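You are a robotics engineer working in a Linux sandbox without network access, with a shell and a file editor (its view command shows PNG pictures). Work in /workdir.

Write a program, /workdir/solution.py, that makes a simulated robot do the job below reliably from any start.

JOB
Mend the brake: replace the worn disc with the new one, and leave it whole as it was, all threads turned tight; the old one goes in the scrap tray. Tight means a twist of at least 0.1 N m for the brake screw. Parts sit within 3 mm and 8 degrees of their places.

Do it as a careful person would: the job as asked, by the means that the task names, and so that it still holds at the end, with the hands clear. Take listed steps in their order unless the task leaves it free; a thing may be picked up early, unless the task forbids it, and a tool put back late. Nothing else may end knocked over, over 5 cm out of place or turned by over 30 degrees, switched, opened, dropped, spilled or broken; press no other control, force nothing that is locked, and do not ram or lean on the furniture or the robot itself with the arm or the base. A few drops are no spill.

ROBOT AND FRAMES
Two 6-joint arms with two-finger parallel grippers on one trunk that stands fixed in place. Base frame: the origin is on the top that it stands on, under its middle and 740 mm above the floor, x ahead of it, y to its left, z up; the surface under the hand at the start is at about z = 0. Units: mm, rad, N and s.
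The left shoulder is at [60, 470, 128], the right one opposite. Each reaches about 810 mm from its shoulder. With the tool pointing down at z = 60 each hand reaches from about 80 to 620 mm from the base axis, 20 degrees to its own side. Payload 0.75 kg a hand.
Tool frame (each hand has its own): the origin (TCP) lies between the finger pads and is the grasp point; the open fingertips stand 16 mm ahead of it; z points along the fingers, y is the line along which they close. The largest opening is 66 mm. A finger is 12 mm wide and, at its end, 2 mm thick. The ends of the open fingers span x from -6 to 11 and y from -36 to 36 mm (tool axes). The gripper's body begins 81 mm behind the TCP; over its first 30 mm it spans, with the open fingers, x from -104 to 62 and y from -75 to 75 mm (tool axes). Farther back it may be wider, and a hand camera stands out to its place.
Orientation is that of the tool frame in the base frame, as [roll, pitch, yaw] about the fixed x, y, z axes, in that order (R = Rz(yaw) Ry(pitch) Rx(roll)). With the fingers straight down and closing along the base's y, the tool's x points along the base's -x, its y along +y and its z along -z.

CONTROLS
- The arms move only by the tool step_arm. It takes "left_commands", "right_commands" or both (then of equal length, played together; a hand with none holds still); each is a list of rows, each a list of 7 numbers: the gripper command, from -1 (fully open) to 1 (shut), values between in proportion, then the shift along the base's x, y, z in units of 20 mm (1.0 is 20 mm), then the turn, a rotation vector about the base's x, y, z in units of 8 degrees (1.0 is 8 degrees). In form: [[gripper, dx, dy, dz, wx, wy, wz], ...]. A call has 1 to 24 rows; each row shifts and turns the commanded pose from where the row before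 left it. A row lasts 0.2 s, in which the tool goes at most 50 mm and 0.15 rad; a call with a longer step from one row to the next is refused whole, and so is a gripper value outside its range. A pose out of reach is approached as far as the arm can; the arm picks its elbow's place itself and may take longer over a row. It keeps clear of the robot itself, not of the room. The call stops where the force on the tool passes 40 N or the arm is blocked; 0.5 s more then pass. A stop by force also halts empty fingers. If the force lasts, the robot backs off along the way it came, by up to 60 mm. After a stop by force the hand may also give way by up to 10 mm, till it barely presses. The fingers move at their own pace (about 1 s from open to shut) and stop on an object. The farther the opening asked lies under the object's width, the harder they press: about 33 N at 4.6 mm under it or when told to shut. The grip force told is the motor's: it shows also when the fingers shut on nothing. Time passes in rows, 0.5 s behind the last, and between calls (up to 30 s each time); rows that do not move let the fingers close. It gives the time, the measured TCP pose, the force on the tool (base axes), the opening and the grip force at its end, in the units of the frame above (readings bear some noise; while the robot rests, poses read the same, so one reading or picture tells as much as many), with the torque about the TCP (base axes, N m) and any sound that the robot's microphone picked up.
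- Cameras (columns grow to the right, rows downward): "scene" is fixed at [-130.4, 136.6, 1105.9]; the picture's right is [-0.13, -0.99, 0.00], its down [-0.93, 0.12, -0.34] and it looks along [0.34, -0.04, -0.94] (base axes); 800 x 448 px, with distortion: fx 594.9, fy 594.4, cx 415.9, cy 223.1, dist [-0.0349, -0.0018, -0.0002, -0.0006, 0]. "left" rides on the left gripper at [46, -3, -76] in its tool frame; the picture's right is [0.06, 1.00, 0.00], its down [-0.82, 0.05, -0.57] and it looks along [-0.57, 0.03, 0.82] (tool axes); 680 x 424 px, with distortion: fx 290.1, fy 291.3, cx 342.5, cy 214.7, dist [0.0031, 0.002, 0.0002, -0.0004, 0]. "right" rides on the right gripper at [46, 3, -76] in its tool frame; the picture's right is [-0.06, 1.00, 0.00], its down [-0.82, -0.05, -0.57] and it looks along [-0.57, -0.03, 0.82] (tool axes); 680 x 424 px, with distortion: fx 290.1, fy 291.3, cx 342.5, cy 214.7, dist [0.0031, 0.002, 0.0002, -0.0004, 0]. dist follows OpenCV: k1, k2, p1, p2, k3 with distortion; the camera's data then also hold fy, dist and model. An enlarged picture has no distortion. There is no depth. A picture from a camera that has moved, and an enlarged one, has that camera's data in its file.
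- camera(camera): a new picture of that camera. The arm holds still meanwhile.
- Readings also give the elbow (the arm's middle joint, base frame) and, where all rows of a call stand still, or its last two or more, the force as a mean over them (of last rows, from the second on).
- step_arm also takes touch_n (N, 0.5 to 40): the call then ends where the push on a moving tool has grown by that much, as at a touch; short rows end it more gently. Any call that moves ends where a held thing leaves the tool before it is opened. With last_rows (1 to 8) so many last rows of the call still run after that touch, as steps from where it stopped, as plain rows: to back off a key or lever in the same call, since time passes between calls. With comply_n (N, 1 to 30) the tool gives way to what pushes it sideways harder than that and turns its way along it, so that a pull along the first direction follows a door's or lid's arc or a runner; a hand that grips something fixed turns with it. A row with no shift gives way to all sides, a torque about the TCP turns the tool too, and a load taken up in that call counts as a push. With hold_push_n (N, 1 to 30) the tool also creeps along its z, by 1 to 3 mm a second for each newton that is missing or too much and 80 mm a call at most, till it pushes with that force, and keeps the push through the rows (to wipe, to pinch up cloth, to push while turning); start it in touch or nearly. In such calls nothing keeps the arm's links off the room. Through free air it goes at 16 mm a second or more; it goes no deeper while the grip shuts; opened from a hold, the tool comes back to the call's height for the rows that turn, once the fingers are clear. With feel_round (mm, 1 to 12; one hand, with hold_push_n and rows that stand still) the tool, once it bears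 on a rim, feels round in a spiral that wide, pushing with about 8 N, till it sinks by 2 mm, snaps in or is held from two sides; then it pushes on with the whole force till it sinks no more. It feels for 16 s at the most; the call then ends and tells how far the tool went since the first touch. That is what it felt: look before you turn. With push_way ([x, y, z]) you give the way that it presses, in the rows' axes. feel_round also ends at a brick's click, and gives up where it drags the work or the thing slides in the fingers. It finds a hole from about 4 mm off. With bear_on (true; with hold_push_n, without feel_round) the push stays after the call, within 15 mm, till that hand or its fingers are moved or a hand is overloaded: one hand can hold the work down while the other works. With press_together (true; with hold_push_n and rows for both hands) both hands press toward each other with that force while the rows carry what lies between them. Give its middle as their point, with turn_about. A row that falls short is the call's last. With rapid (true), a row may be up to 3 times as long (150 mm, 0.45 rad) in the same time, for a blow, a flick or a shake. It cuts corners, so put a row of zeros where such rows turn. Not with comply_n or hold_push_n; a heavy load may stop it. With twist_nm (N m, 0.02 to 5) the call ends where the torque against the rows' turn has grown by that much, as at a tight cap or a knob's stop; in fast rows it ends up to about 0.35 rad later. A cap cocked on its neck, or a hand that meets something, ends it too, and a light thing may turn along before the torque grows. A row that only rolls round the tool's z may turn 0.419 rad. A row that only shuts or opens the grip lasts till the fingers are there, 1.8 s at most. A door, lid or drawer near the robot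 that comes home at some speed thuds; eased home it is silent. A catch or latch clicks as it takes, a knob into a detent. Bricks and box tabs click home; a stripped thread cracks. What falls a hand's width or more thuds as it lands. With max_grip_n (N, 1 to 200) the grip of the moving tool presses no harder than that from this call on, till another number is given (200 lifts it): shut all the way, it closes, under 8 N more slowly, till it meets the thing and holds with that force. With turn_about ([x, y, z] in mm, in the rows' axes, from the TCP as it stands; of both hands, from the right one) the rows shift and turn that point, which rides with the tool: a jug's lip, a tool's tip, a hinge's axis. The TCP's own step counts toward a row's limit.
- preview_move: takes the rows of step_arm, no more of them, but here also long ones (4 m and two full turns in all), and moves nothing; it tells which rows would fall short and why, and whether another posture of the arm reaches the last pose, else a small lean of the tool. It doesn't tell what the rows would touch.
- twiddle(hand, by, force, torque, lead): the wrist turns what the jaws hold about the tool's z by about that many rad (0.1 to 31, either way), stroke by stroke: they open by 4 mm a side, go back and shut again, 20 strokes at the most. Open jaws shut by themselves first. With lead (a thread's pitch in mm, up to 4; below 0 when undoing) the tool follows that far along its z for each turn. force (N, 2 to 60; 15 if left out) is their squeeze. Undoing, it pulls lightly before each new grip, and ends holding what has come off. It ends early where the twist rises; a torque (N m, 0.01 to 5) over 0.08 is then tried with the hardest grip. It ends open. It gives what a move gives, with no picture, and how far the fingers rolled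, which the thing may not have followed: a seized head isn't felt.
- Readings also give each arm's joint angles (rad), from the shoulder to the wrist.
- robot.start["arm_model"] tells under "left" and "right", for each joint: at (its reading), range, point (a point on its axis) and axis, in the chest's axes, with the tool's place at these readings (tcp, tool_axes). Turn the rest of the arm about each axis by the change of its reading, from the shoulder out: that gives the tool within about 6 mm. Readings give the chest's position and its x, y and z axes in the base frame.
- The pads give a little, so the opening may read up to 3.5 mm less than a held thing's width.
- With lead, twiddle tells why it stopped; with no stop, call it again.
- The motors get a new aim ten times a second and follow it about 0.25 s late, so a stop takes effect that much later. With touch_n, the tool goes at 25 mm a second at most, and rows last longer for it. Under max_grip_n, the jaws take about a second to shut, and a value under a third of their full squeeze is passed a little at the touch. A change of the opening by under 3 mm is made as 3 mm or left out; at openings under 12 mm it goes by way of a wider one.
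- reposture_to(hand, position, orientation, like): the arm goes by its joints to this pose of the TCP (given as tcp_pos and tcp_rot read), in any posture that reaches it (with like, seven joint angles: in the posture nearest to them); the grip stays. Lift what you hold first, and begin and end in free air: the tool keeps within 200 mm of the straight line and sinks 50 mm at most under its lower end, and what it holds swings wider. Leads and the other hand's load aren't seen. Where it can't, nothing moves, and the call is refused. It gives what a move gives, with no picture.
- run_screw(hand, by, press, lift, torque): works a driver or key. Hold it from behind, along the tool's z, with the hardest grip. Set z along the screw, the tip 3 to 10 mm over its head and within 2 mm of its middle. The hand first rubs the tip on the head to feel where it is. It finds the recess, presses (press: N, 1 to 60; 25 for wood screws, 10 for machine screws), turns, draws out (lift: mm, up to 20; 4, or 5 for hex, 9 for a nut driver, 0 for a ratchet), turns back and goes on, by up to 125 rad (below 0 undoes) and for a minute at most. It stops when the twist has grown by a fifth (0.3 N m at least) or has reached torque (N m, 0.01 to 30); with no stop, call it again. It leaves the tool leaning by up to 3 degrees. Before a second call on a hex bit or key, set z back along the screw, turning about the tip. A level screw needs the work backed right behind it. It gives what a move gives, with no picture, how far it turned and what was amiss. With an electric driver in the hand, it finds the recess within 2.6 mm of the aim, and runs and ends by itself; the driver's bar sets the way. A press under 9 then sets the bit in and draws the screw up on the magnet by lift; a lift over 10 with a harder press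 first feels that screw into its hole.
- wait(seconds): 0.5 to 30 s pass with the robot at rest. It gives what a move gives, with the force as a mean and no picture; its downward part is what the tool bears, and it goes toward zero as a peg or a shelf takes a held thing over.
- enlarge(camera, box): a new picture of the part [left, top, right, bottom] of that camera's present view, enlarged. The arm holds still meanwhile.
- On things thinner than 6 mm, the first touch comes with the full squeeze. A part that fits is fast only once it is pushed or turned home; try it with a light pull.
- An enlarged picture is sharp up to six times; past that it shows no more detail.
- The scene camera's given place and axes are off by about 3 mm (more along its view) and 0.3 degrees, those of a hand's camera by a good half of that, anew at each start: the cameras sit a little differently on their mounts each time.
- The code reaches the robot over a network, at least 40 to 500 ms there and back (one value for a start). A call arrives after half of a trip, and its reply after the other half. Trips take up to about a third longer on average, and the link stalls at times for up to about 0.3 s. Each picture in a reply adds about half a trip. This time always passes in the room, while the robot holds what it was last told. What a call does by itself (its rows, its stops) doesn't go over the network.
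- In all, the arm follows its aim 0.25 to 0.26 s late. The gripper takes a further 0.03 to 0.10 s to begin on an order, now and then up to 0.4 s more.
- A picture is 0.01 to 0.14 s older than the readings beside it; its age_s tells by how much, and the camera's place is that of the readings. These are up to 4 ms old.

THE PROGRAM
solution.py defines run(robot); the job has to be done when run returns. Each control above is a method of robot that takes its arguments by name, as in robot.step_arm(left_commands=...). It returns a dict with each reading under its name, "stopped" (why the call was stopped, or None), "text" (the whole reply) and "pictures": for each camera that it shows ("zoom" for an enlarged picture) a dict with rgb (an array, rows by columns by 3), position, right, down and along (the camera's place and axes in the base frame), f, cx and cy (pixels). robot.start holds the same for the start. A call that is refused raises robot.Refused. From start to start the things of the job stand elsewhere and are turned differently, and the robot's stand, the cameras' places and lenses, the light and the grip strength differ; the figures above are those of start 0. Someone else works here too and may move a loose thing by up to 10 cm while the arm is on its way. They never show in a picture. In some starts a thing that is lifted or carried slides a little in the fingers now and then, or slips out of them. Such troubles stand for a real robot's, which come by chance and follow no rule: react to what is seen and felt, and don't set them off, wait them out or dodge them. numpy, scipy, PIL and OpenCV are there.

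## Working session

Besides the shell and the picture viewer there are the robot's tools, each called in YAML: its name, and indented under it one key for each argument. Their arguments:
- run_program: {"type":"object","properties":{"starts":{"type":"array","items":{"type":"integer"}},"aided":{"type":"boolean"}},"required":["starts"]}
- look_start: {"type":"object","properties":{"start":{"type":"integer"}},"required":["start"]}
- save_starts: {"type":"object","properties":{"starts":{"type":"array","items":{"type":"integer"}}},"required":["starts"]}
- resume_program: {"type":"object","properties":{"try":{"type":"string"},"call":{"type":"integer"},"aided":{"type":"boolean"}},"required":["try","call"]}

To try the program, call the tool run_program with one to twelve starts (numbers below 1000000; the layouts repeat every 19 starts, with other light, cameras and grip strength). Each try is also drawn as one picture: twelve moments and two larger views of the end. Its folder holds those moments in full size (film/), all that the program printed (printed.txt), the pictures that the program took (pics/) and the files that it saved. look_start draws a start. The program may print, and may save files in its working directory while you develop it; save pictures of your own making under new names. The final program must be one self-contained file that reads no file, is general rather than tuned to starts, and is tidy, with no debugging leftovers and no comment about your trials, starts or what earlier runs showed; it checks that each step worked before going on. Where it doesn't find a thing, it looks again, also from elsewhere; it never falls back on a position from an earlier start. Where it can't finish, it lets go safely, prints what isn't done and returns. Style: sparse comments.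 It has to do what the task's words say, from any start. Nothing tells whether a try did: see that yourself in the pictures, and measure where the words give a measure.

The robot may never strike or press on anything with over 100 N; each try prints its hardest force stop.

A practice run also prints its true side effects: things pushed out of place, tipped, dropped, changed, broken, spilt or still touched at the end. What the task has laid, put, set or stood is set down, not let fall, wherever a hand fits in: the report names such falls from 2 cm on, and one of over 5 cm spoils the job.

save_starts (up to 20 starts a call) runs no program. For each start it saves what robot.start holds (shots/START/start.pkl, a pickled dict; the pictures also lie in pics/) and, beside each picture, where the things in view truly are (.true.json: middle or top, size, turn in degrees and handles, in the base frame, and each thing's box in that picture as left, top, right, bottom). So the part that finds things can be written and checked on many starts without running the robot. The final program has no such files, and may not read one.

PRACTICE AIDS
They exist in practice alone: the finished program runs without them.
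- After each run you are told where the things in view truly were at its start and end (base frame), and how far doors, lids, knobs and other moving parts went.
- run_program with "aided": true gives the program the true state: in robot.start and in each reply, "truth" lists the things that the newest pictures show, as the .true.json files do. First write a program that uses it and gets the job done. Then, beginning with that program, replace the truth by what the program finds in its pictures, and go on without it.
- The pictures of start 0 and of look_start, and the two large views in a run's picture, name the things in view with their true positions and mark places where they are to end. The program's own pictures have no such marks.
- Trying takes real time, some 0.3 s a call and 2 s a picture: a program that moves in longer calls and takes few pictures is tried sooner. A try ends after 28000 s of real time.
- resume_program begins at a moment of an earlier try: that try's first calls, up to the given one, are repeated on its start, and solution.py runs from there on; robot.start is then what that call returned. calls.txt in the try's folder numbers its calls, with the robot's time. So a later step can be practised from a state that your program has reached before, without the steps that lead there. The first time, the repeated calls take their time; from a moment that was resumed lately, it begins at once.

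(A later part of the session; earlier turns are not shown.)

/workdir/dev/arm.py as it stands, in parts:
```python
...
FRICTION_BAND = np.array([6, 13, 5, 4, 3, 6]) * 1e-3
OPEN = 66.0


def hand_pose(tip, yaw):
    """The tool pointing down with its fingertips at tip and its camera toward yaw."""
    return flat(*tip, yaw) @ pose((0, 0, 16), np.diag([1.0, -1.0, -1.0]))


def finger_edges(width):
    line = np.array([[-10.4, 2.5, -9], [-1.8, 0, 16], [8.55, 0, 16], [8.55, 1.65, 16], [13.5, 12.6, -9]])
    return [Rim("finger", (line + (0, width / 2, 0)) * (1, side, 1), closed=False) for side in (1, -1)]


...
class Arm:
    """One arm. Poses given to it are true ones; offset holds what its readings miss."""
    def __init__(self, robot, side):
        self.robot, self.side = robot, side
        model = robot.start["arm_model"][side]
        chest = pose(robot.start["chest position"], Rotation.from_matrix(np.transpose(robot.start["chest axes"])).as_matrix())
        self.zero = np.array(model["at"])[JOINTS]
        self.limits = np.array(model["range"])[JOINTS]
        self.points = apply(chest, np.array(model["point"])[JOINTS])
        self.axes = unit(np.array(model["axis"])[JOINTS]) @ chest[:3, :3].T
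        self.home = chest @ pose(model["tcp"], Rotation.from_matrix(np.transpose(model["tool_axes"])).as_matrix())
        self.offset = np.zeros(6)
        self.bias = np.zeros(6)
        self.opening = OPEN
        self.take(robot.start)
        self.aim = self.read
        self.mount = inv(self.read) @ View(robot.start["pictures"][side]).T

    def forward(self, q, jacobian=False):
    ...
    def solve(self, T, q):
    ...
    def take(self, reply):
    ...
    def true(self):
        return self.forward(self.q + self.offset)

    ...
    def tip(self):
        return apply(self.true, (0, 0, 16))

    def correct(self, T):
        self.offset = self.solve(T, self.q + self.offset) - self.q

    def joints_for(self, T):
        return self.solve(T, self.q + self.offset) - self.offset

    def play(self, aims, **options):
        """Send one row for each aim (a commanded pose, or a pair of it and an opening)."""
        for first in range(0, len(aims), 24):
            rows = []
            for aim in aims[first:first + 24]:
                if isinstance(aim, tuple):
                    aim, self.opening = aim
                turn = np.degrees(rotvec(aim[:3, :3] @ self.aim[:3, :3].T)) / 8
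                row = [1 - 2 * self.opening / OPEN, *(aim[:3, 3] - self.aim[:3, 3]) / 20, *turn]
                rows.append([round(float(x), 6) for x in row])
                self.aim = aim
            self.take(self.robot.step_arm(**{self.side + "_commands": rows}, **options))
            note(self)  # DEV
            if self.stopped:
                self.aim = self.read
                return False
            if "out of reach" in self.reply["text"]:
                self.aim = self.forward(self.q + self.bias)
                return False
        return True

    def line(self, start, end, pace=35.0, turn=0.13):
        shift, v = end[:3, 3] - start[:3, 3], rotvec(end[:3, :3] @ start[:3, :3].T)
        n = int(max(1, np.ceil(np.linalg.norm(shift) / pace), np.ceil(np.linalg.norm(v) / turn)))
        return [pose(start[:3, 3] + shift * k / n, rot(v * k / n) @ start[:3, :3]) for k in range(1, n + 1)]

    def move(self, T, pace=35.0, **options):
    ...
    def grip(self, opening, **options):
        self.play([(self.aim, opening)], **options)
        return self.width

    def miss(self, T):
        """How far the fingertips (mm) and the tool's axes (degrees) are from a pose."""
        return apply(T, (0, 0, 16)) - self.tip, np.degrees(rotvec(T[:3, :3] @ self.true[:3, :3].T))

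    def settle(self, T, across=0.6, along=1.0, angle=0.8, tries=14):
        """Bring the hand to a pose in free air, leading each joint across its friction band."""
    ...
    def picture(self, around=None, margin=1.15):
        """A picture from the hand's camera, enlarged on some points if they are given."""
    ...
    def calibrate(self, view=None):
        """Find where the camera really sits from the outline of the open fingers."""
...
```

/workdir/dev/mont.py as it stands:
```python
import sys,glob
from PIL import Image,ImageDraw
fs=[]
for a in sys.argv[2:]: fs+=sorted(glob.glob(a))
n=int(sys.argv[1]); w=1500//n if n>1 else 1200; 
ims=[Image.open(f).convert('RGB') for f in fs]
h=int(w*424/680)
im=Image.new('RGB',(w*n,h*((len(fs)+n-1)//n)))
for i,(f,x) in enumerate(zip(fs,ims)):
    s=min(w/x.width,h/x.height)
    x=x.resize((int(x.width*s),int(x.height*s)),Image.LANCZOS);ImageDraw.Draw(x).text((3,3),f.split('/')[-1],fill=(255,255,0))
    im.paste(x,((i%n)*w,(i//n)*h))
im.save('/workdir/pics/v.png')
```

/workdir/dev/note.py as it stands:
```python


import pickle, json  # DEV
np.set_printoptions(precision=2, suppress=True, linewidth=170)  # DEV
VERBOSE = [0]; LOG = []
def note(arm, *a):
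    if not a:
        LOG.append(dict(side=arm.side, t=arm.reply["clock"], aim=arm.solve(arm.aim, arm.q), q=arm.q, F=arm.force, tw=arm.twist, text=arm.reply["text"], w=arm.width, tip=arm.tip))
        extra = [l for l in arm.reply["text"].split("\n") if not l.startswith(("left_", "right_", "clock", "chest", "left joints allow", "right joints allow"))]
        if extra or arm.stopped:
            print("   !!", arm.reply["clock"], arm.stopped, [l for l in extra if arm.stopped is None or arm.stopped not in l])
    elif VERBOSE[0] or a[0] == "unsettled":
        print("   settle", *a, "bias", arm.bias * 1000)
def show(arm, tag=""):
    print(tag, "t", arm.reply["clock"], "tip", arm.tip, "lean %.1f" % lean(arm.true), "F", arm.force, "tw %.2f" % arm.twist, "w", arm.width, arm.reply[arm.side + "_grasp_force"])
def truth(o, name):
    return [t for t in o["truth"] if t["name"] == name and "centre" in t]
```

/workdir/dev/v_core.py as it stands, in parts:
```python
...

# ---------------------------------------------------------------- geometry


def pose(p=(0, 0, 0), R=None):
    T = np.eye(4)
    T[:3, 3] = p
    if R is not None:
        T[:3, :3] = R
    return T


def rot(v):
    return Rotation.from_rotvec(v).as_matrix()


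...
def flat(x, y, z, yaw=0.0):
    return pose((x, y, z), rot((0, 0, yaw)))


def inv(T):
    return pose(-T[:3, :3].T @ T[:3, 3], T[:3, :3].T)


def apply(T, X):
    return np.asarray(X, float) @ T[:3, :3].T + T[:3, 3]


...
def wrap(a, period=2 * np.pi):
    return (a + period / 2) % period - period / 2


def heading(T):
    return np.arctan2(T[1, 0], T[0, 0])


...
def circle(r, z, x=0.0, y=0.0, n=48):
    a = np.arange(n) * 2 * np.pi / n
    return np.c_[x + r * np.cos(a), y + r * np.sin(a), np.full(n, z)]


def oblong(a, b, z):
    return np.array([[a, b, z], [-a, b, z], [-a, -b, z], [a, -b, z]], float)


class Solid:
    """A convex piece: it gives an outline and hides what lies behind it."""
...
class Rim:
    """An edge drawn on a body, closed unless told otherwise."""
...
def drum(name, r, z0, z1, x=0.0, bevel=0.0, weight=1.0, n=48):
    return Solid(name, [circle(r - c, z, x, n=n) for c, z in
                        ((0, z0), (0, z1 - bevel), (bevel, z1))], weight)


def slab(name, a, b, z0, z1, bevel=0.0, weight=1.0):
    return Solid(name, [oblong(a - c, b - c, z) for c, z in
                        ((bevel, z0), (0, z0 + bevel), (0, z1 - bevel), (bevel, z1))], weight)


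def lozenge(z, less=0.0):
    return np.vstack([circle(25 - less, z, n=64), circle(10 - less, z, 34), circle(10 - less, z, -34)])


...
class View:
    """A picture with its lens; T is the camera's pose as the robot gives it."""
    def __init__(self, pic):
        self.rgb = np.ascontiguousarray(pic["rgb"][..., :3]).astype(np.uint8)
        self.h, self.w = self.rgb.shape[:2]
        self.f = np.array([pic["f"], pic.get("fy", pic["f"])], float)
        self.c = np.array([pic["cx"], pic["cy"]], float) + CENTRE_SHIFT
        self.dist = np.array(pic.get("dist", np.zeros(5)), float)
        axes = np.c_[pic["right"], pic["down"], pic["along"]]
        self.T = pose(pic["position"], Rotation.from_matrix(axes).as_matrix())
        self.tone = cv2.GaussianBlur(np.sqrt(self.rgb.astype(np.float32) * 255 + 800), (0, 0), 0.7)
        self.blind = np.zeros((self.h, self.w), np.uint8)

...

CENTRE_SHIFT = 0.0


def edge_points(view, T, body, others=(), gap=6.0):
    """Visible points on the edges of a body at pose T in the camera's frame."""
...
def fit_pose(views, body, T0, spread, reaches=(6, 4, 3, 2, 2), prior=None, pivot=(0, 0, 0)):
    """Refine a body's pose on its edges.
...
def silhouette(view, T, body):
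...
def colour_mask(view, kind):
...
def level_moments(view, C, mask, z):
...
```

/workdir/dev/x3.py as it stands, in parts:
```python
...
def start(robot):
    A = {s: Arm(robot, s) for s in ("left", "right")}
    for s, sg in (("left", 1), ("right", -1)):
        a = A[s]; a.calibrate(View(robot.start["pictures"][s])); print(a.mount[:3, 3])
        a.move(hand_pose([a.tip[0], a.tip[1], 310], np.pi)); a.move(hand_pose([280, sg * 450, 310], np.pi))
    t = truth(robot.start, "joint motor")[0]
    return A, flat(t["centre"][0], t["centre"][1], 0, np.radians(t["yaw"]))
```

View /workdir/pics/v.png

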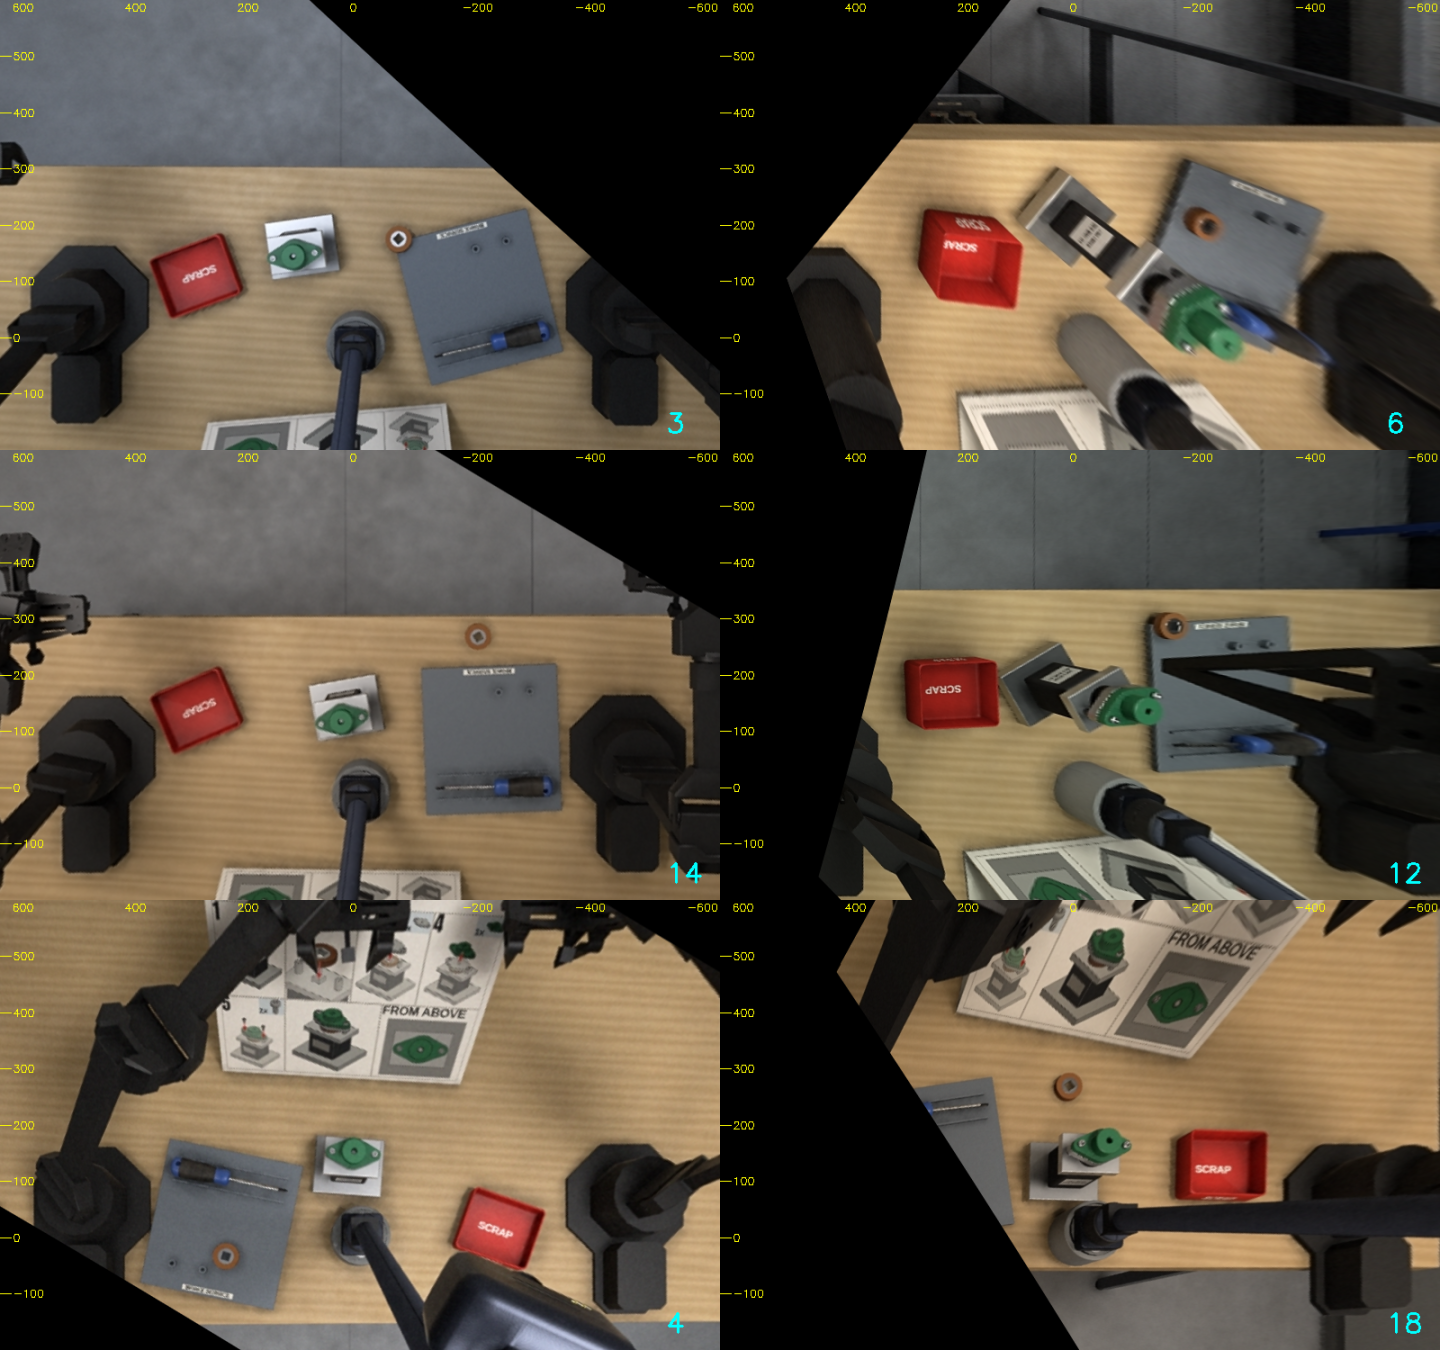

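```bash
cd /workdir; python3 - <<'E'
import pickle,numpy as np
np.set_printoptions(precision=2,suppress=True)
for n in (18,3):
  s=pickle.load(open(f'shots/{n}/start.pkl','rb'))
  for side in ('left','right'):
    m=s['arm_model'][side]; print(side,np.array(m['at']),np.array(m['axis']).tolist(),np.array(m['tool_axes'])[2], np.array(m['range']).tolist())
  print(s['chest axes'],s['chest position'])
E
python3 - <<'E'
s=open('/workdir/dev/arm.py').read()
s=s.replace('''OPEN = 66.0
''','''SWING = (-1.08, 1.32)  # beyond this the shoulder meets the trunk
OPEN = 66.0
''')
s=s.replace('''def finger_edges(width):''','''def leaning(point, toward, tilt, inset):
    """A hand that leans toward an azimuth about its closing line, with the camera on the high side
    (tilt > 0) or the low one. The fingers' lowest corner is level with point, inset past it."""
    way = np.array([np.cos(toward), np.sin(toward), 0])
    R = rot(abs(tilt) * np.cross(UP, way)) @ hand_pose((0, 0, 0), toward + np.pi * (tilt >= 0))[:3, :3]
    return pose(point + inset * way - R @ (-1.8 if tilt >= 0 else 8.55, 0, 16), R)


def raised(T, by):
    return pose(by * UP) @ T


def backed(T, by):
    return T @ pose(-by * UP)


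def rolled(T, by):
    return T @ flat(0, 0, 0, by)


def tip_of(T):
    return apply(T, (0, 0, 16))


def finger_points(width, heights):
    """Points on the fingers' skin at some distances from their tips."""
    s = np.array(heights, float)[:, None]
    u, v = np.array([[0, .25, .5, .75, 1, 1, 1, .75, .5, .25, 0, 0], [0, 0, 0, 0, 0, .5, 1, 1, 1, 1, 1, .5]])
    x = (-1.8 - 0.33 * s) * (1 - u) + (8.55 + 0.2 * s) * u
    one = np.stack([x, width / 2 + np.minimum(1.65 + 0.45 * s, 32) * v, 16 - s + 0 * u], -1).reshape(-1, 3)
    return np.vstack([one, one * (1, -1, 1)])


BODY_POINTS = np.array([(x, y, z) for x in np.linspace(-104, 62, 9) for y in np.linspace(-75, 75, 9) for z in (-81, -111)])


def finger_edges(width):''')
s=s.replace('''    def play(self''','''    def reach(self, T, roll=0.0):
        """Joint readings for a pose, or None where it (rolled by roll) is too near the arm's limits."""
        wrist = apply(T, (0, 0, -200)) - self.points[1]
        swing = self.axes[0, 2] * np.arctan2(wrist[1], wrist[0])
        if not (SWING[0] < swing - self.offset[0] < SWING[1] and np.linalg.norm(wrist) < 588):
            return None
        q = np.array([swing, 0.1, 1.3, 0, 1.7, 0])
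        q[5] = self.spin * heading(inv(self.forward(q)) @ T)
        q = self.solve(T, q)
        if np.abs(self.forward(q) - T).max() > 0.01:
            return None
        q -= self.offset
        q[5] = wrap(q[5])
        free = np.all((q > self.limits[:, 0] + 0.08) & (q < self.limits[:, 1] - 0.08))
        return q if free and abs(q[3]) < 1.6 and q[4] > 0.4 else None

    def play(self''')
s=s.replace('''        self.offset = np.zeros(6)
''','''        self.spin = np.sign(self.axes[5] @ self.home[:3, 2])
        self.offset = np.zeros(6)
''')
s=s.replace("def reach(self, T, roll=0.0):","def reach(self, T):").replace(" (rolled by roll) is too"," is too")
s=s.replace('''        return apply(self.true, (0, 0, 16))''','''        return tip_of(self.true)''').replace("return apply(T, (0, 0, 16)) - self.tip","return tip_of(T) - self.tip")
open('/workdir/dev/arm.py','w').write(s)
s=open('/workdir/dev/v_core.py').read()
s=s.replace('''# ---------------------------------------------------------------- geometry

''','''# ---------------------------------------------------------------- geometry

UP = np.array([0.0, 0.0, 1.0])

''').replace(" + CENTRE_SHIFT","").replace("CENTRE_SHIFT = 0.0\n\n\n","")
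open('/workdir/dev/v_core.py','w').write(s)
E
```

```text
left [0.91 0.33 0.   1.09 0.   1.74 0.91] [[0.0, 0.0, -1.0], [0.7909, 0.612, 0.0], [0.0, 0.0, 0.0], [0.7909, 0.612, 0.0], [-0.6055, 0.7825, -0.1451], [0.7909, 0.6119, -0.0002], [0.0139, -0.0176, 0.9997]] [-0.01  0.02 -1.  ] [[-3.05433, 3.05433], [-1.81514, 1.22173], [0.0, 0.0], [0.03491, 3.10669], [-3.05433, 3.05433], [-1.8326, 2.19911], [-3.05433, 3.05433]]
right [0.87 0.1  0.   1.41 0.   1.65 0.87] [[0.0, 0.0, 1.0], [-0.7675, 0.6411, 0.0], [0.0, 0.0, 0.0], [-0.7675, 0.6411, 0.0], [0.6401, 0.7663, 0.0553], [-0.7675, 0.641, 0.0012], [-0.014, -0.0149, -0.9998]] [-0.01 -0.01 -1.  ] [[-3.05433, 3.05433], [-1.81514, 1.22173], [0.0, 0.0], [0.03491, 3.10669], [-3.05433, 3.05433], [-1.8326, 2.19911], [-3.05433, 3.05433]]
[[1.0, 0.0004, 0.0], [-0.0004, 1.0, 0.0], [0.0, 0.0, 1.0]] [-0.1, 0.1, 128.3]
left [ 0.03 -0.32  0.    1.71  0.    1.77  0.03] [[0.0, 0.0, -1.0], [0.0277, 0.9996, 0.0], [0.0, 0.0, 0.0], [0.0277, 0.9996, 0.0], [-0.9833, 0.0273, -0.18], [0.0279, 0.9996, -0.0011], [0.0178, 0.0006, 0.9998]] [-0.02 -0.   -1.  ] [[-3.05433, 3.05433], [-1.81514, 1.22173], [0.0, 0.0], [0.03491, 3.10669], [-3.05433, 3.05433], [-1.8326, 2.19911], [-3.05433, 3.05433]]
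right [ 0.   -0.07  0.    1.74 -0.    1.49  0.  ] [[0.0, 0.0, 1.0], [-0.0028, 1.0, 0.0], [0.0, 0.0, 0.0], [-0.0028, 1.0, 0.0], [0.9952, 0.0028, -0.0982], [-0.0032, 1.0, -0.0033], [-0.0192, -0.0034, -0.9998]] [-0.02 -0.   -1.  ] [[-3.05433, 3.05433], [-1.81514, 1.22173], [0.0, 0.0], [0.03491, 3.10669], [-3.05433, 3.05433], [-1.8326, 2.19911], [-3.05433, 3.05433]]
[[1.0, 0.0, 0.0], [0.0, 1.0, 0.0], [0.0, 0.0, 1.0]] [-0.1, -0.1, 128.0]
```

```bash
cd /workdir; cat > dev/models.py <<'E'


# ---------------------------------------------------------------- the brake

PITCH = 34.0  # from the shaft to each screw
FLANGE_TOP, HEAD_TOP, THREAD = 99.0, 103.0, 4.0
MOTOR = [slab("base", 60, 50, 2, 12, 0.6), slab("body", 30, 30, 12, 66, 2, 0), slab("top", 45, 31, 66, 76, 0.6)]
HOUSING = [Solid("flange", [lozenge(92), lozenge(98.5), lozenge(99, .5)]), drum("boss", 19, 99, 112, bevel=1), Rim("hole", circle(5.5, 112))]
WHOLE = MOTOR + [drum("disc", 23, 76, 84), Solid("plate", [lozenge(84), lozenge(92)])] + HOUSING + [drum("h", 5.3, 99, 103, x, 1, 0.0) for x in (34, -34)]


def block(T, top, a=0.0, b=0.0, r=0.0, x=0.0):
    """A rounded box that stands on the table, for keeping clear of things."""
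    return (*apply(T, (x, 0, 0))[:2], heading(T), a, b, r, top)


def lozenge_blocks(T, top):
    return [block(T, top, r=25 - 15 * abs(k), x=PITCH * k) for k in np.linspace(-1, 1, 9)]


def gaps(points, blocks):
    """Distance of points (..., 3) from the nearest block."""
    x, y, yaw, a, b, r, top = np.array(blocks).T
    dx, dy = points[..., :1] - x, points[..., 1:2] - y
    u, v = np.abs(dx * np.cos(yaw) + dy * np.sin(yaw)) - a, np.abs(dy * np.cos(yaw) - dx * np.sin(yaw)) - b
    side = np.hypot(np.maximum(u, 0), np.maximum(v, 0)) + np.minimum(np.maximum(u, v), 0) - r
    over = points[..., 2:] - top
    return (np.hypot(np.maximum(side, 0), np.maximum(over, 0)) + np.minimum(np.maximum(side, over), 0)).min(-1)
E
cat > dev/screw.py <<'E'


# ---------------------------------------------------------------- screws

LOOSE_GRIP = 14.6
LOST_TURN = np.radians(15)  # the fingers' play, lost in each stroke
ROLLS = np.radians(np.arange(-150, 151, 3.0))


class Stance:
    """A hand over a screw that turns it by rolling the wrist alone."""

    def __init__(self, arm, motor, end, toward, tilt):
        self.arm, self.tilt = arm, tilt
        self.axis = apply(motor, (end * PITCH, 0, 0))
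        self.boss = [block(motor, 112, r=19)]
        R = leaning(np.zeros(3), toward, tilt, 0)[:3, :3]
        self.base = pose(self.axis + 1.2 * UP - R @ (0.6, 0, 14.8), R)
        self.q = arm.reach(raised(self.base, FLANGE_TOP))

    def stroke(self, rise):
        """The widest stroke for a head that stands this high: height of the tips, first and last roll."""
        turns = self.base[:3, :3] @ rot(ROLLS[:, None] * UP)

        def swept(points):
            return points @ turns.transpose(0, 2, 1) + self.base[:3, 3]

        skin = swept(finger_points(LOOSE_GRIP, range(0, 19, 2)))
        lowest = skin[..., 2].min(1)
        edge = swept(np.array([(0.6, 5.3, 16), (0.6, -5.3, 16)]))[..., 2].max(1)
        in_range = np.abs(self.q[5] + self.arm.spin * ROLLS) < 2.98
        best = (0.0, FLANGE_TOP, 0.0, 0.0)
        for z in FLANGE_TOP + np.arange(0.6, rise + 2.5, 0.3):
            ok = (in_range & (lowest + z > FLANGE_TOP) & (edge + z < HEAD_TOP + rise - 1.7 - 0.2 * rise)
                  & (gaps(skin + z * UP, self.boss).min(1) > 1.0))
            ends = np.flatnonzero(np.diff(np.r_[0, ok, 0])).reshape(-1, 2)
            for first, last in ROLLS[ends - (0, 1)]:
                if last - first > best[0]:
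                    best = (last - first, z, first, last)
        span, z, first, last = best
        spare = max(0.0, span - 2.5) / 2
        return z, first + spare, last - spare

    def at(self, z, roll):
        return rolled(raised(self.base, z), roll)


def best_stance(arms, motor, end):
    best = (0.0, None)
    for arm in arms:
        for toward in np.radians(np.arange(0, 360, 8)):
            for tilt in np.radians(np.arange(0, 34, 1.0)):
                stance = Stance(arm, motor, end, toward, tilt)
                if stance.q is not None:
                    break
            else:
                continue
            if arm.reach(backed(stance.at(FLANGE_TOP, 0), 50)) is None:
                continue
            spans = [last - first for _, first, last in map(stance.stroke, (0, 2))]
            score = 1 / sum(1 / max(s - LOST_TURN, 0.01) for s in spans) * (1 - tilt)
            if score > best[0]:
                best = score, stance
    return best[1]
E
cat > dev/t8.py <<'E'
import sys,time; sys.path.insert(0,'/workdir/dev')
from dv import *
import types
V=types.ModuleType('V'); exec(''.join(open(f'/workdir/dev/{n}.py').read() for n in ('v_core','arm','note','models','screw')),V.__dict__)
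def things(s):
    d={}
    for f in glob.glob(f'/workdir/shots/{s}/pics/000_*.true.json'):
        for t in json.load(open(f))['things']:
            if 'centre' in t: d[t['name']]=t
    return d
if __name__=='__main__':
  for s in map(int,sys.argv[1:]):
    class R: start=pickle.load(open(f'/workdir/shots/{s}/start.pkl','rb'))
    A=[V.Arm(R,x) for x in ('left','right')]
    t=things(s)['joint motor']; M=V.flat(*t['centre'][:2],0,np.radians(t['yaw']))
    t0=time.time(); out=''
    for end in (1,-1):
        st=V.best_stance(A,M,end)
        out+=f" | {st.arm.side[0]} {st.axis[:2].round()} tilt {np.degrees(st.tilt):.0f} to {np.degrees(V.wrap(V.heading(st.base)+np.pi)):.0f} "+' '.join("%.1f[%.0f,%.0f]"%(z-99,np.degrees(a),np.degrees(b)) for z,a,b in map(st.stroke,(0,1,2.4)))
    print(s,out,'%.0fs'%(time.time()-t0))
E
python3 dev/t8.py $(seq 0 18)
```

```text
0  | r [ 135. -109.] tilt 5 to -40 1.8[-150,-9] 1.8[-150,-9] 3.0[-150,-6] | r [157. -45.] tilt 4 to 24 1.2[30,120] 2.7[27,120] 3.0[24,120] 2s
1  | r [247. -92.] tilt 0 to -144 2.1[33,150] 2.1[33,150] 3.9[30,150] | l [259. -26.] tilt 0 to 32 2.1[30,150] 2.1[30,150] 4.2[24,150] 3s
2  | r [209. -90.] tilt 0 to -8 2.1[-150,-30] 2.1[-150,-30] 3.9[-150,-27] | r [169. -34.] tilt 3 to 64 1.8[18,150] 1.8[18,150] 3.6[12,150] 2s
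3  | l [158. 130.] tilt 0 to 48 2.1[27,150] 2.1[27,150] 3.9[24,150] | l [168.  62.] tilt 0 to -56 2.1[-150,-51] 2.1[-150,-51] 4.2[-150,-45] 3s
4  | r [122. -16.] tilt 17 to -48 1.5[-18,18] 2.1[-36,36] 2.7[-63,51] | l [128.  52.] tilt 14 to 56 1.5[-27,27] 2.1[-42,51] 3.0[-34,109] 2s
5  | r [154. -71.] tilt 3 to -40 1.8[-150,-12] 1.8[-150,-12] 3.6[-150,-6] | l [176.  -7.] tilt 2 to 8 2.1[15,150] 2.1[15,150] 3.6[9,150] 2s
6  | l [204.  70.] tilt 0 to -176 2.1[-150,-33] 2.1[-150,-33] 4.2[-150,-27] | r [256.  26.] tilt 0 to 8 2.1[-150,-30] 2.1[-150,-30] 4.2[-150,-24] 3s
7  | l [118. -20.] tilt 19 to 32 1.5[-15,12] 2.1[-30,15] 3.0[-33,18] | l [170.  24.] tilt 2 to -24 2.1[15,150] 2.1[15,150] 3.6[9,150] 2s
8  | r [129. -80.] tilt 8 to -16 1.5[-99,-24] 2.4[-111,-18] 2.4[-111,-18] | l [173. -28.] tilt 5 to -24 1.8[6,150] 1.8[6,150] 3.0[5,148] 2s
9  | r [150. -40.] tilt 6 to -40 1.5[-141,-42] 2.4[-150,-36] 3.6[-150,-30] | l [192.  12.] tilt 0 to 144 2.1[-144,-30] 2.1[-144,-30] 4.2[-138,6] 3s
10  | l [143.  83.] tilt 5 to 0 1.8[12,150] 2.4[9,150] 3.0[6,150] | l [117.  19.] tilt 19 to 48 1.5[-15,3] 2.1[-30,3] 3.0[-42,6] 2s
11  | r [264. -47.] tilt 0 to 0 2.1[-150,-33] 2.1[-150,-33] 4.2[-150,-27] | l [216.   1.] tilt 0 to -176 2.1[-150,-30] 2.1[-150,-30] 4.2[-150,-24] 3s
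12  | l [172. 113.] tilt 0 to 72 2.1[30,150] 2.1[30,150] 4.2[24,150] | l [206.  55.] tilt 0 to -96 2.1[42,144] 2.1[42,144] 4.2[36,144] 2s
13  | r [131. -82.] tilt 9 to -40 1.5[-72,-6] 2.1[-150,-6] 2.4[-148,-5] | l [157. -18.] tilt 8 to 0 1.5[9,99] 1.8[9,150] 2.7[6,150] 2s
14  | l [137.  60.] tilt 8 to 32 1.5[9,99] 1.8[9,150] 2.7[6,150] | r [149.  -6.] tilt 8 to -16 1.5[-99,-15] 2.4[-150,-9] 2.4[-150,-9] 2s
15  | l [153.  46.] tilt 5 to 48 1.8[42,150] 1.8[42,150] 3.3[2,145] | r [193.  -8.] tilt 0 to -8 2.1[-150,-33] 2.1[-150,-33] 4.2[-150,-27] 3s
16  | r [161. -47.] tilt 2 to -16 1.8[-150,-18] 1.8[-150,-18] 3.6[-150,-15] | l [145.  19.] tilt 9 to 32 1.5[6,72] 2.1[6,150] 2.4[5,148] 2s
17  | r [ 197. -104.] tilt 0 to -8 2.1[-150,-27] 2.1[-150,-27] 3.9[-150,-24] | r [161. -46.] tilt 6 to 56 1.5[12,150] 1.5[12,150] 3.0[6,150] 2s
18  | r [111.  -5.] tilt 20 to -40 1.5[-12,12] 2.1[-27,27] 2.7[-42,42] | l [113.  63.] tilt 16 to 48 1.5[-21,21] 2.1[-39,39] 2.7[-54,90] 2s
```

```bash
cd /workdir; cat > dev/x6.py <<'E'

def look(arm, M, first=False, model=None):
    model = model or WHOLE
    if first:
        v = arm.picture()
        C = arm.true @ arm.mount; T = M.copy()
        m = colour_mask(v, "green") * cv2.dilate(silhouette(v, inv(C) @ T, HOUSING), np.ones((71, 71)))
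        cs, _ = cv2.findContours(m, cv2.RETR_EXTERNAL, cv2.CHAIN_APPROX_NONE); m[:] = 0; cv2.fillPoly(m, [max(cs, key=len)], 1)
        m0, y0 = level_moments(v, C, m, 100)
        for i in range(3):
            m1, y1 = level_moments(v, C, silhouette(v, inv(C) @ T, HOUSING) * (v.blind == 0), 100)
            T = flat(T[0, 3] + m0[0] - m1[0], T[1, 3] + m0[1] - m1[1], 0, heading(T) + wrap(y0 - y1, np.pi))
        T, s, c = fit_pose([(v, C, [])], HOUSING, T, (10, 10, 10, 3, 3, 5), (10, 6, 4, 3), pivot=(0, 0, 100))
        T, s, c = fit_pose([(v, C, [])], WHOLE, T, (10, 10, 10, 4, 4, 5), (12, 10, 8, 6, 4, 3, 2), pivot=(0, 0, 100))
        arm.correct(M @ inv(T) @ arm.true); print("first %.2f" % s, c, np.degrees(arm.offset))
    v = arm.picture(apply(M, np.vstack([oblong(60, 50, 12), oblong(45, 31, 100)])), 1.05)
    C = arm.true @ arm.mount
    T, s, c = fit_pose([(v, C, [])], model, M, (5, 5, 5, 2, 2, 3), (14, 10, 8, 6, 4, 3, 2, 2), pivot=(0, 0, 100))
    new = M @ inv(T) @ arm.true
    print("look %.2f" % s, c, "change", *arm.miss(new), end=" ")
    arm.correct(new); print(np.degrees(arm.offset))

def sweep(a, T, level=150):
    up = raised(a.true, max(0, level - a.tip[2])); over = raised(T, max(0, level - tip_of(T)[2]))
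    q0, q1 = a.joints_for(up), a.reach(over)
    aims = a.line(a.aim, a.forward(q0 + a.bias))
    for k in np.linspace(0, 1, 7)[1:]:
        P = a.forward(q0 + (q1 - q0) * k + a.offset); P = raised(P, max(0, level - tip_of(P)[2]))
        aims += a.line(aims[-1], a.forward(a.solve(P, q0 + (q1 - q0) * k) - a.offset + a.bias))
    a.play(aims); a.move(T)

def start(robot):
    A = {s: Arm(robot, s) for s in ("left", "right")}
    for s, sg in (("left", 1), ("right", -1)):
        a = A[s]; a.calibrate(View(robot.start["pictures"][s]))
        a.move(hand_pose([a.tip[0], a.tip[1], 310], np.pi)); a.move(hand_pose([280, sg * 450, 310], np.pi))
    t = truth(robot.start, "joint motor")[0]
    return A, flat(t["centre"][0], t["centre"][1], 0, np.radians(t["yaw"]))

def save(name, A, *more):
    pickle.dump(({s: {k: v for k, v in a.__dict__.items() if k not in ("robot", "reply")} for s, a in A.items()}, more), open(name + ".pkl", "wb"))
    print("saved", name, "at", A["left"].robot._n - 1)

def load(robot, path, n):
    state, more = pickle.load(open("/workdir/runs/" + path + ".pkl", "rb"))
    now, robot.start = robot.start, pickle.load(open("/workdir/shots/%d/start.pkl" % n, "rb"))
    A = {}
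    for s in state:
        a = A[s] = Arm.__new__(Arm); a.__dict__.update(state[s]); a.robot = robot
        if s + "_tcp_pos" in now: a.take(now)
    return A, more
E
cat > dev/x7.py <<'E'
def run(robot):
    VERBOSE[0] = 1
    A, M = start(robot); a = A["right"]
    f = open("log.txt", "w")
    st = best_stance([a], M, 1)
    sweep(a, backed(st.at(105, 0), 75)); look(a, M, True)
    st = best_stance([a], M, 1); print(np.degrees([st.tilt, heading(st.base)]), st.stroke(0))
    a.grip(LOOSE_GRIP)
    a.move(st.at(118, 0)); a.move(st.at(109, 0)); a.settle(st.at(107, 0), 0.8, 2); look(a, M)
    a.move(st.at(102.5, 0)); a.settle(st.at(102, 0), 0.6, 0.8)
    save("over", A, M, st.base)
    near = apply(M, oblong(15, 15, 100) + [34, 0, 0])
    for k in range(8):
        a.play([raised(a.aim, -1.0)]); print("down", a.miss(st.at(99, 0))[0], a.force, file=f)
    look(a, M); print("at contact", a.miss(st.at(99, 0))[0], file=f); a.picture(near)
    a.play([raised(a.aim, 3.0)])
    def report(tag):
        r = robot.camera(camera="right")
        s = min(truth(r, "brake screw"), key=lambda t: t["centre"][1])
        print(tag, a.reply["clock"], a.miss(st.at(99, 0))[0], s["yaw"], s["foot_top_z"], "w", a.width, "tw %.2f" % a.twist, a.force, a.stopped, file=f, flush=True)
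    N = a.aim; report("start")
    for half in (15, 15, 21, 21, 27, 27, 33, 33):
        h = np.radians(half)
        for sign in (-1, 1):
            a.play([(rolled(N, -sign * h * k), LOOSE_GRIP) for k in (0.5, 1)] + [(rolled(N, -sign * h), 0)] + [(rolled(N, sign * h * k), 0) for k in (-0.5, 0, 0.5, 1)])
            report("%d %d" % (half, sign))
            if half > 15 and sign > 0: a.picture(near)
            a.play([(rolled(N, sign * h), LOOSE_GRIP), (rolled(N, sign * h / 2), LOOSE_GRIP), (N, LOOSE_GRIP)])
E
cat dev/v_core.py dev/arm.py dev/note.py dev/models.py dev/screw.py dev/x6.py dev/x7.py > solution.py
```

```text
(no output)
```

run_program:
  starts: [18]
  aided: true

```text
start 18: the program crashed; ended at 84 s after 71 calls; force stops 0; side effects: br screw1 is still touched; picture: runs/024_start18/film.png
truly, at the start (base frame, mm): joint motor middle [112.0, 29.0, 52.0], turned -92.0 degrees; new disc middle [265.0, 15.0, 4.0], turned -145.0 degrees; pressure plate middle [112.0, 29.0, 88.0], turned -92.0 degrees; green magnet housing middle [112.0, 29.0, 102.0], turned -92.0 degrees; brake screw middle [113.0, 63.0, 96.0], turned -92.0 degrees; brake screw middle [111.0, -5.0, 96.0], turned -92.0 degrees; worn disc middle [112.0, 29.0, 80.0], turned -92.0 degrees; scrap tray top [120.0, -241.0, 4.0], turned -92.0 degrees; brake leaflet middle [450.0, -12.0, 133.0], turned -101.0 degrees; cross screwdriver middle [213.0, 262.0, 24.0], turned -81.0 degrees; scrap tray middle [120.0, -241.0, 15.0], turned -92.0 degrees; repair board middle [134.0, 250.0, 9.0], turned -81.0 degrees
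truly, at the end (base frame, mm): joint motor middle [112.0, 29.0, 52.0], turned -92.0 degrees; new disc middle [265.0, 15.0, 4.0], turned -145.0 degrees; pressure plate middle [111.0, 29.0, 88.0], turned -92.0 degrees; green magnet housing middle [112.0, 29.0, 102.0], turned -92.0 degrees; brake screw middle [113.0, 63.0, 96.0], turned -92.0 degrees; brake screw middle [111.0, -5.0, 96.0], turned -88.0 degrees; worn disc middle [111.0, 29.0, 80.0], turned -92.0 degrees; scrap tray top [120.0, -241.0, 4.0], turned -92.0 degrees; scrap tray middle [120.0, -241.0, 15.0], turned -92.0 degrees; repair board middle [134.0, 250.0, 9.0], turned -81.0 degrees; cross screwdriver middle [213.0, 262.0, 24.0], turned -81.0 degrees; brake leaflet middle [450.0, -12.0, 133.0], turned -101.0 degrees
first 0.80 215 [-1.06 -0.11 -0.18  2.52  0.99 -0.1 ]
look 0.89 513 change [ 0.15  0.16 -0.22] [-0.09  0.16  0.  ] [-1.13  0.03 -0.3   2.65  1.13 -0.15]
[ 23. 140.] (np.float64(100.5), np.float64(-0.15707963267948966), np.float64(0.15707963267948966))
   settle 2 [ 0.17  0.55 -0.2 ] [-0.07  0.58  0.27] bias [-10.53  -5.33   3.49  26.76  -2.22 -28.71]
look 0.90 425 change [ 0.   -0.74 -0.54] [-0.02 -0.08 -0.1 ] [-1.11 -0.1  -0.03  2.57  0.94 -0.06]
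   settle 1 [0.1  0.51 0.54] [-0.18  0.37 -0.09] bias [-10.37  -5.17   2.88  26.79  -2.1  -26.18]
saved over at 16
look 0.91 416 change [ 0.13  0.13 -0.07] [ 0.01 -0.01  0.08] [-1.13 -0.06 -0.08  2.58  0.97 -0.16]
   !! 83.5 stopped in row 6 (right hand): the held thing left the tool; the commanded pose is now the measured one []
Traceback (most recent call last):
  File "solution.py", line 735, in run
    a.play([(rolled(N, sign * h), LOOSE_GRIP), (rolled(N, sign * h / 2), LOOSE_GRIP), (N, LOOSE_GRIP)])
    ~~~~~~^^^^^^^^^^^^^^^^^^^^^^^^^^^^^^^^^^^^^^^^^^^^^^^^^^^^^^^^^^^^^^^^^^^^^^^^^^^^^^^^^^^^^^^^^^^^^
  File "solution.py", line 451, in play
    self.take(self.robot.step_arm(**{self.side + "_commands": rows}, **options))
              ~~~~~~~~~~~~~~~~~~~^^^^^^^^^^^^^^^^^^^^^^^^^^^^^^^^^^^^^^^^^^^^^^
Refused: row 1 steps farther than a row can; nothing moved
```

```bash
cd /workdir; d=$(ls -d runs/*/ | tail -1); cat ${d}log.txt; ls ${d}pics/*zoom.png 
```

```text
down [-0.01  0.51 -1.96] [0.5 0.5 3.9]
down [-0.05  0.04 -1.96] [1.3 1.9 6.1]
down [-0.02 -0.28 -2.1 ] [0.8 1.  7.3]
down [-0.06 -0.28 -1.97] [ 0.6 -0.1  8.1]
down [ 0.04 -0.71 -1.99] [ 0.8  1.  11. ]
down [ 0.02 -1.06 -2.01] [ 0.7  0.1 11.3]
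down [ 0.01 -1.07 -1.9 ] [ 0.1  0.3 11.3]
down [-0.21 -1.96 -2.04] [-0.4 -1.   9.8]
at contact [-0.34 -2.08 -1.97]
start 30.4 [-0.25 -2.08 -1.87] -92.0 [88.0, 103.0] w 14.3 tw -0.02 [ 0.6 -2.2  8.5] None
15 -1 33.0 [ 2.18 -1.22 -2.92] -73.0 [88.0, 103.0] w 9.1 tw 0.17 [ 1.5 -0.1 10.7] None
15 1 37.2 [ 1.6  -2.3  -2.86] -86.0 [88.0, 103.0] w 9.1 tw -0.08 [-3.2 -1.9  3.2] None
15 -1 41.4 [ 2.31 -1.25 -2.92] -57.0 [88.0, 104.0] w 9.1 tw 0.14 [-0.2  1.6  7.5] None
15 1 45.4 [ 1.   -1.6  -2.75] -79.0 [88.0, 103.0] w 9.1 tw -0.08 [-0.6 -1.3  6.5] None
21 -1 49.5 [ 2.   -0.86 -3.4 ] -49.0 [89.0, 104.0] w 9.1 tw 0.13 [ 0.7  1.7 11.2] None
21 1 53.6 [ 1.05 -1.7  -3.09] -83.0 [88.0, 103.0] w 9.1 tw -0.09 [-2.4 -4.9  6.5] None
21 -1 57.9 [ 2.3  -1.16 -2.85] -49.0 [89.0, 104.0] w 9.1 tw 0.13 [ 0.4 -0.1 11.8] None
21 1 62.1 [ 1.07 -2.17 -3.11] -84.0 [88.0, 103.0] w 9.1 tw -0.09 [-1.3 -2.7  5.6] None
27 -1 66.5 [ 2.32 -0.65 -3.35] -42.0 [89.0, 104.0] w 9.1 tw 0.09 [-0.7 -0.2  7.8] None
27 1 70.8 [ 1.67 -2.73 -3.  ] -86.0 [88.0, 103.0] w 8.8 tw -0.12 [-1.  -1.8  6. ] None
27 -1 75.0 [ 2.49 -0.93 -3.32] -42.0 [89.0, 104.0] w 9.1 tw 0.08 [ 0. -1.  8.] None
27 1 79.1 [ 1.38 -2.65 -2.82] -88.0 [88.0, 103.0] w 9.1 tw -0.13 [-1.7 -3.   4.5] None
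33 -1 83.5 [-4.52 -2.55 -5.1 ] -88.0 [88.0, 103.0] w 0.0 tw -0.05 [ 0.6 -0.3  2.7] stopped in row 6 (right hand): the held thing left the tool; the commanded pose is now the measured one
runs/024_start18/pics/010_zoom.png
runs/024_start18/pics/017_zoom.png
runs/024_start18/pics/030_zoom.png
runs/024_start18/pics/031_zoom.png
runs/024_start18/pics/055_zoom.png
runs/024_start18/pics/063_zoom.png
runs/024_start18/pics/071_zoom.png
runs/024_start18/pics/080_zoom.png
```

```bash
cd /workdir; python3 dev/mont.py 3 runs/024_start18/pics/017_zoom.png runs/024_start18/pics/031_zoom.png runs/024_start18/pics/071_zoom.png; cat runs/024_start18/calls.txt | sed -n 14,30p | paste - - - -
```

```text
14 20.1 s enlarge	15 21.1 s step_arm	16 22.0 s step_arm	17 22.8 s step_arm
18 23.7 s step_arm	19 24.6 s step_arm	20 25.5 s step_arm	21 26.4 s step_arm
22 27.2 s step_arm	23 28.1 s step_arm	24 29.0 s step_arm	25 29.1 s enlarge
26 29.5 s enlarge	27 30.4 s step_arm	28 30.6 s camera	29 33.0 s step_arm
30 33.2 s camera			
```

View /workdir/pics/v.png

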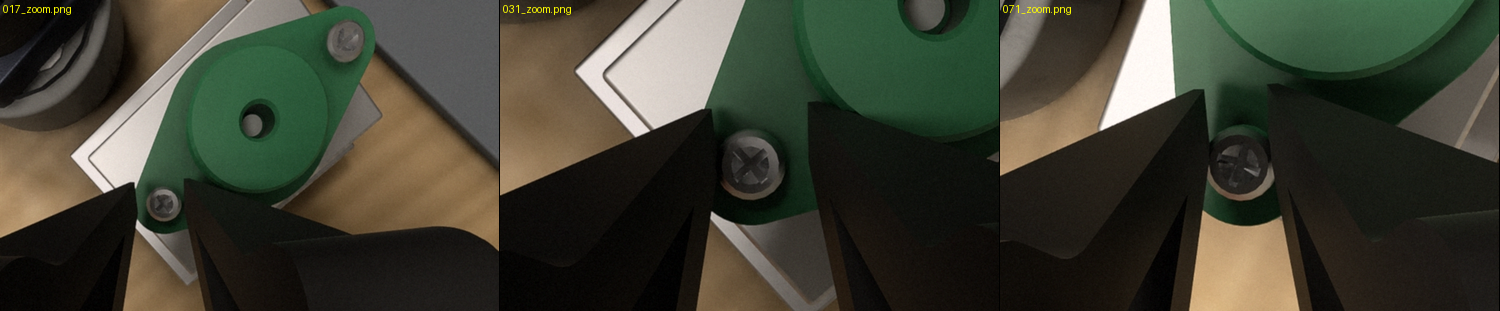

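```bash
cd /workdir
cat > dev/t9.py <<'E'
from t8 import *
D=[]
for f in sorted(glob.glob('/workdir/shots/*/start.pkl')):
    class R: start=pickle.load(open(f,'rb'))
    for s in ('left','right'):
        a=V.Arm(R,s); m=a.mount.copy(); ok=a.calibrate(V.View(R.start['pictures'][s]))
        D.append(np.r_[ok,a.mount[:3,3]-m[:3,3]])
D=np.array(D); print(D[:,0].mean(),len(D)); D=D[D[:,0]>0,1:]; print(D.mean(0),D.std(0),np.abs(D).max(0))
E
cd dev; python3 t9.py
```

```text
1.0 78
[-0.12  0.07  0.33] [1.66 1.31 2.02] [4.84 2.9  4.66]
```

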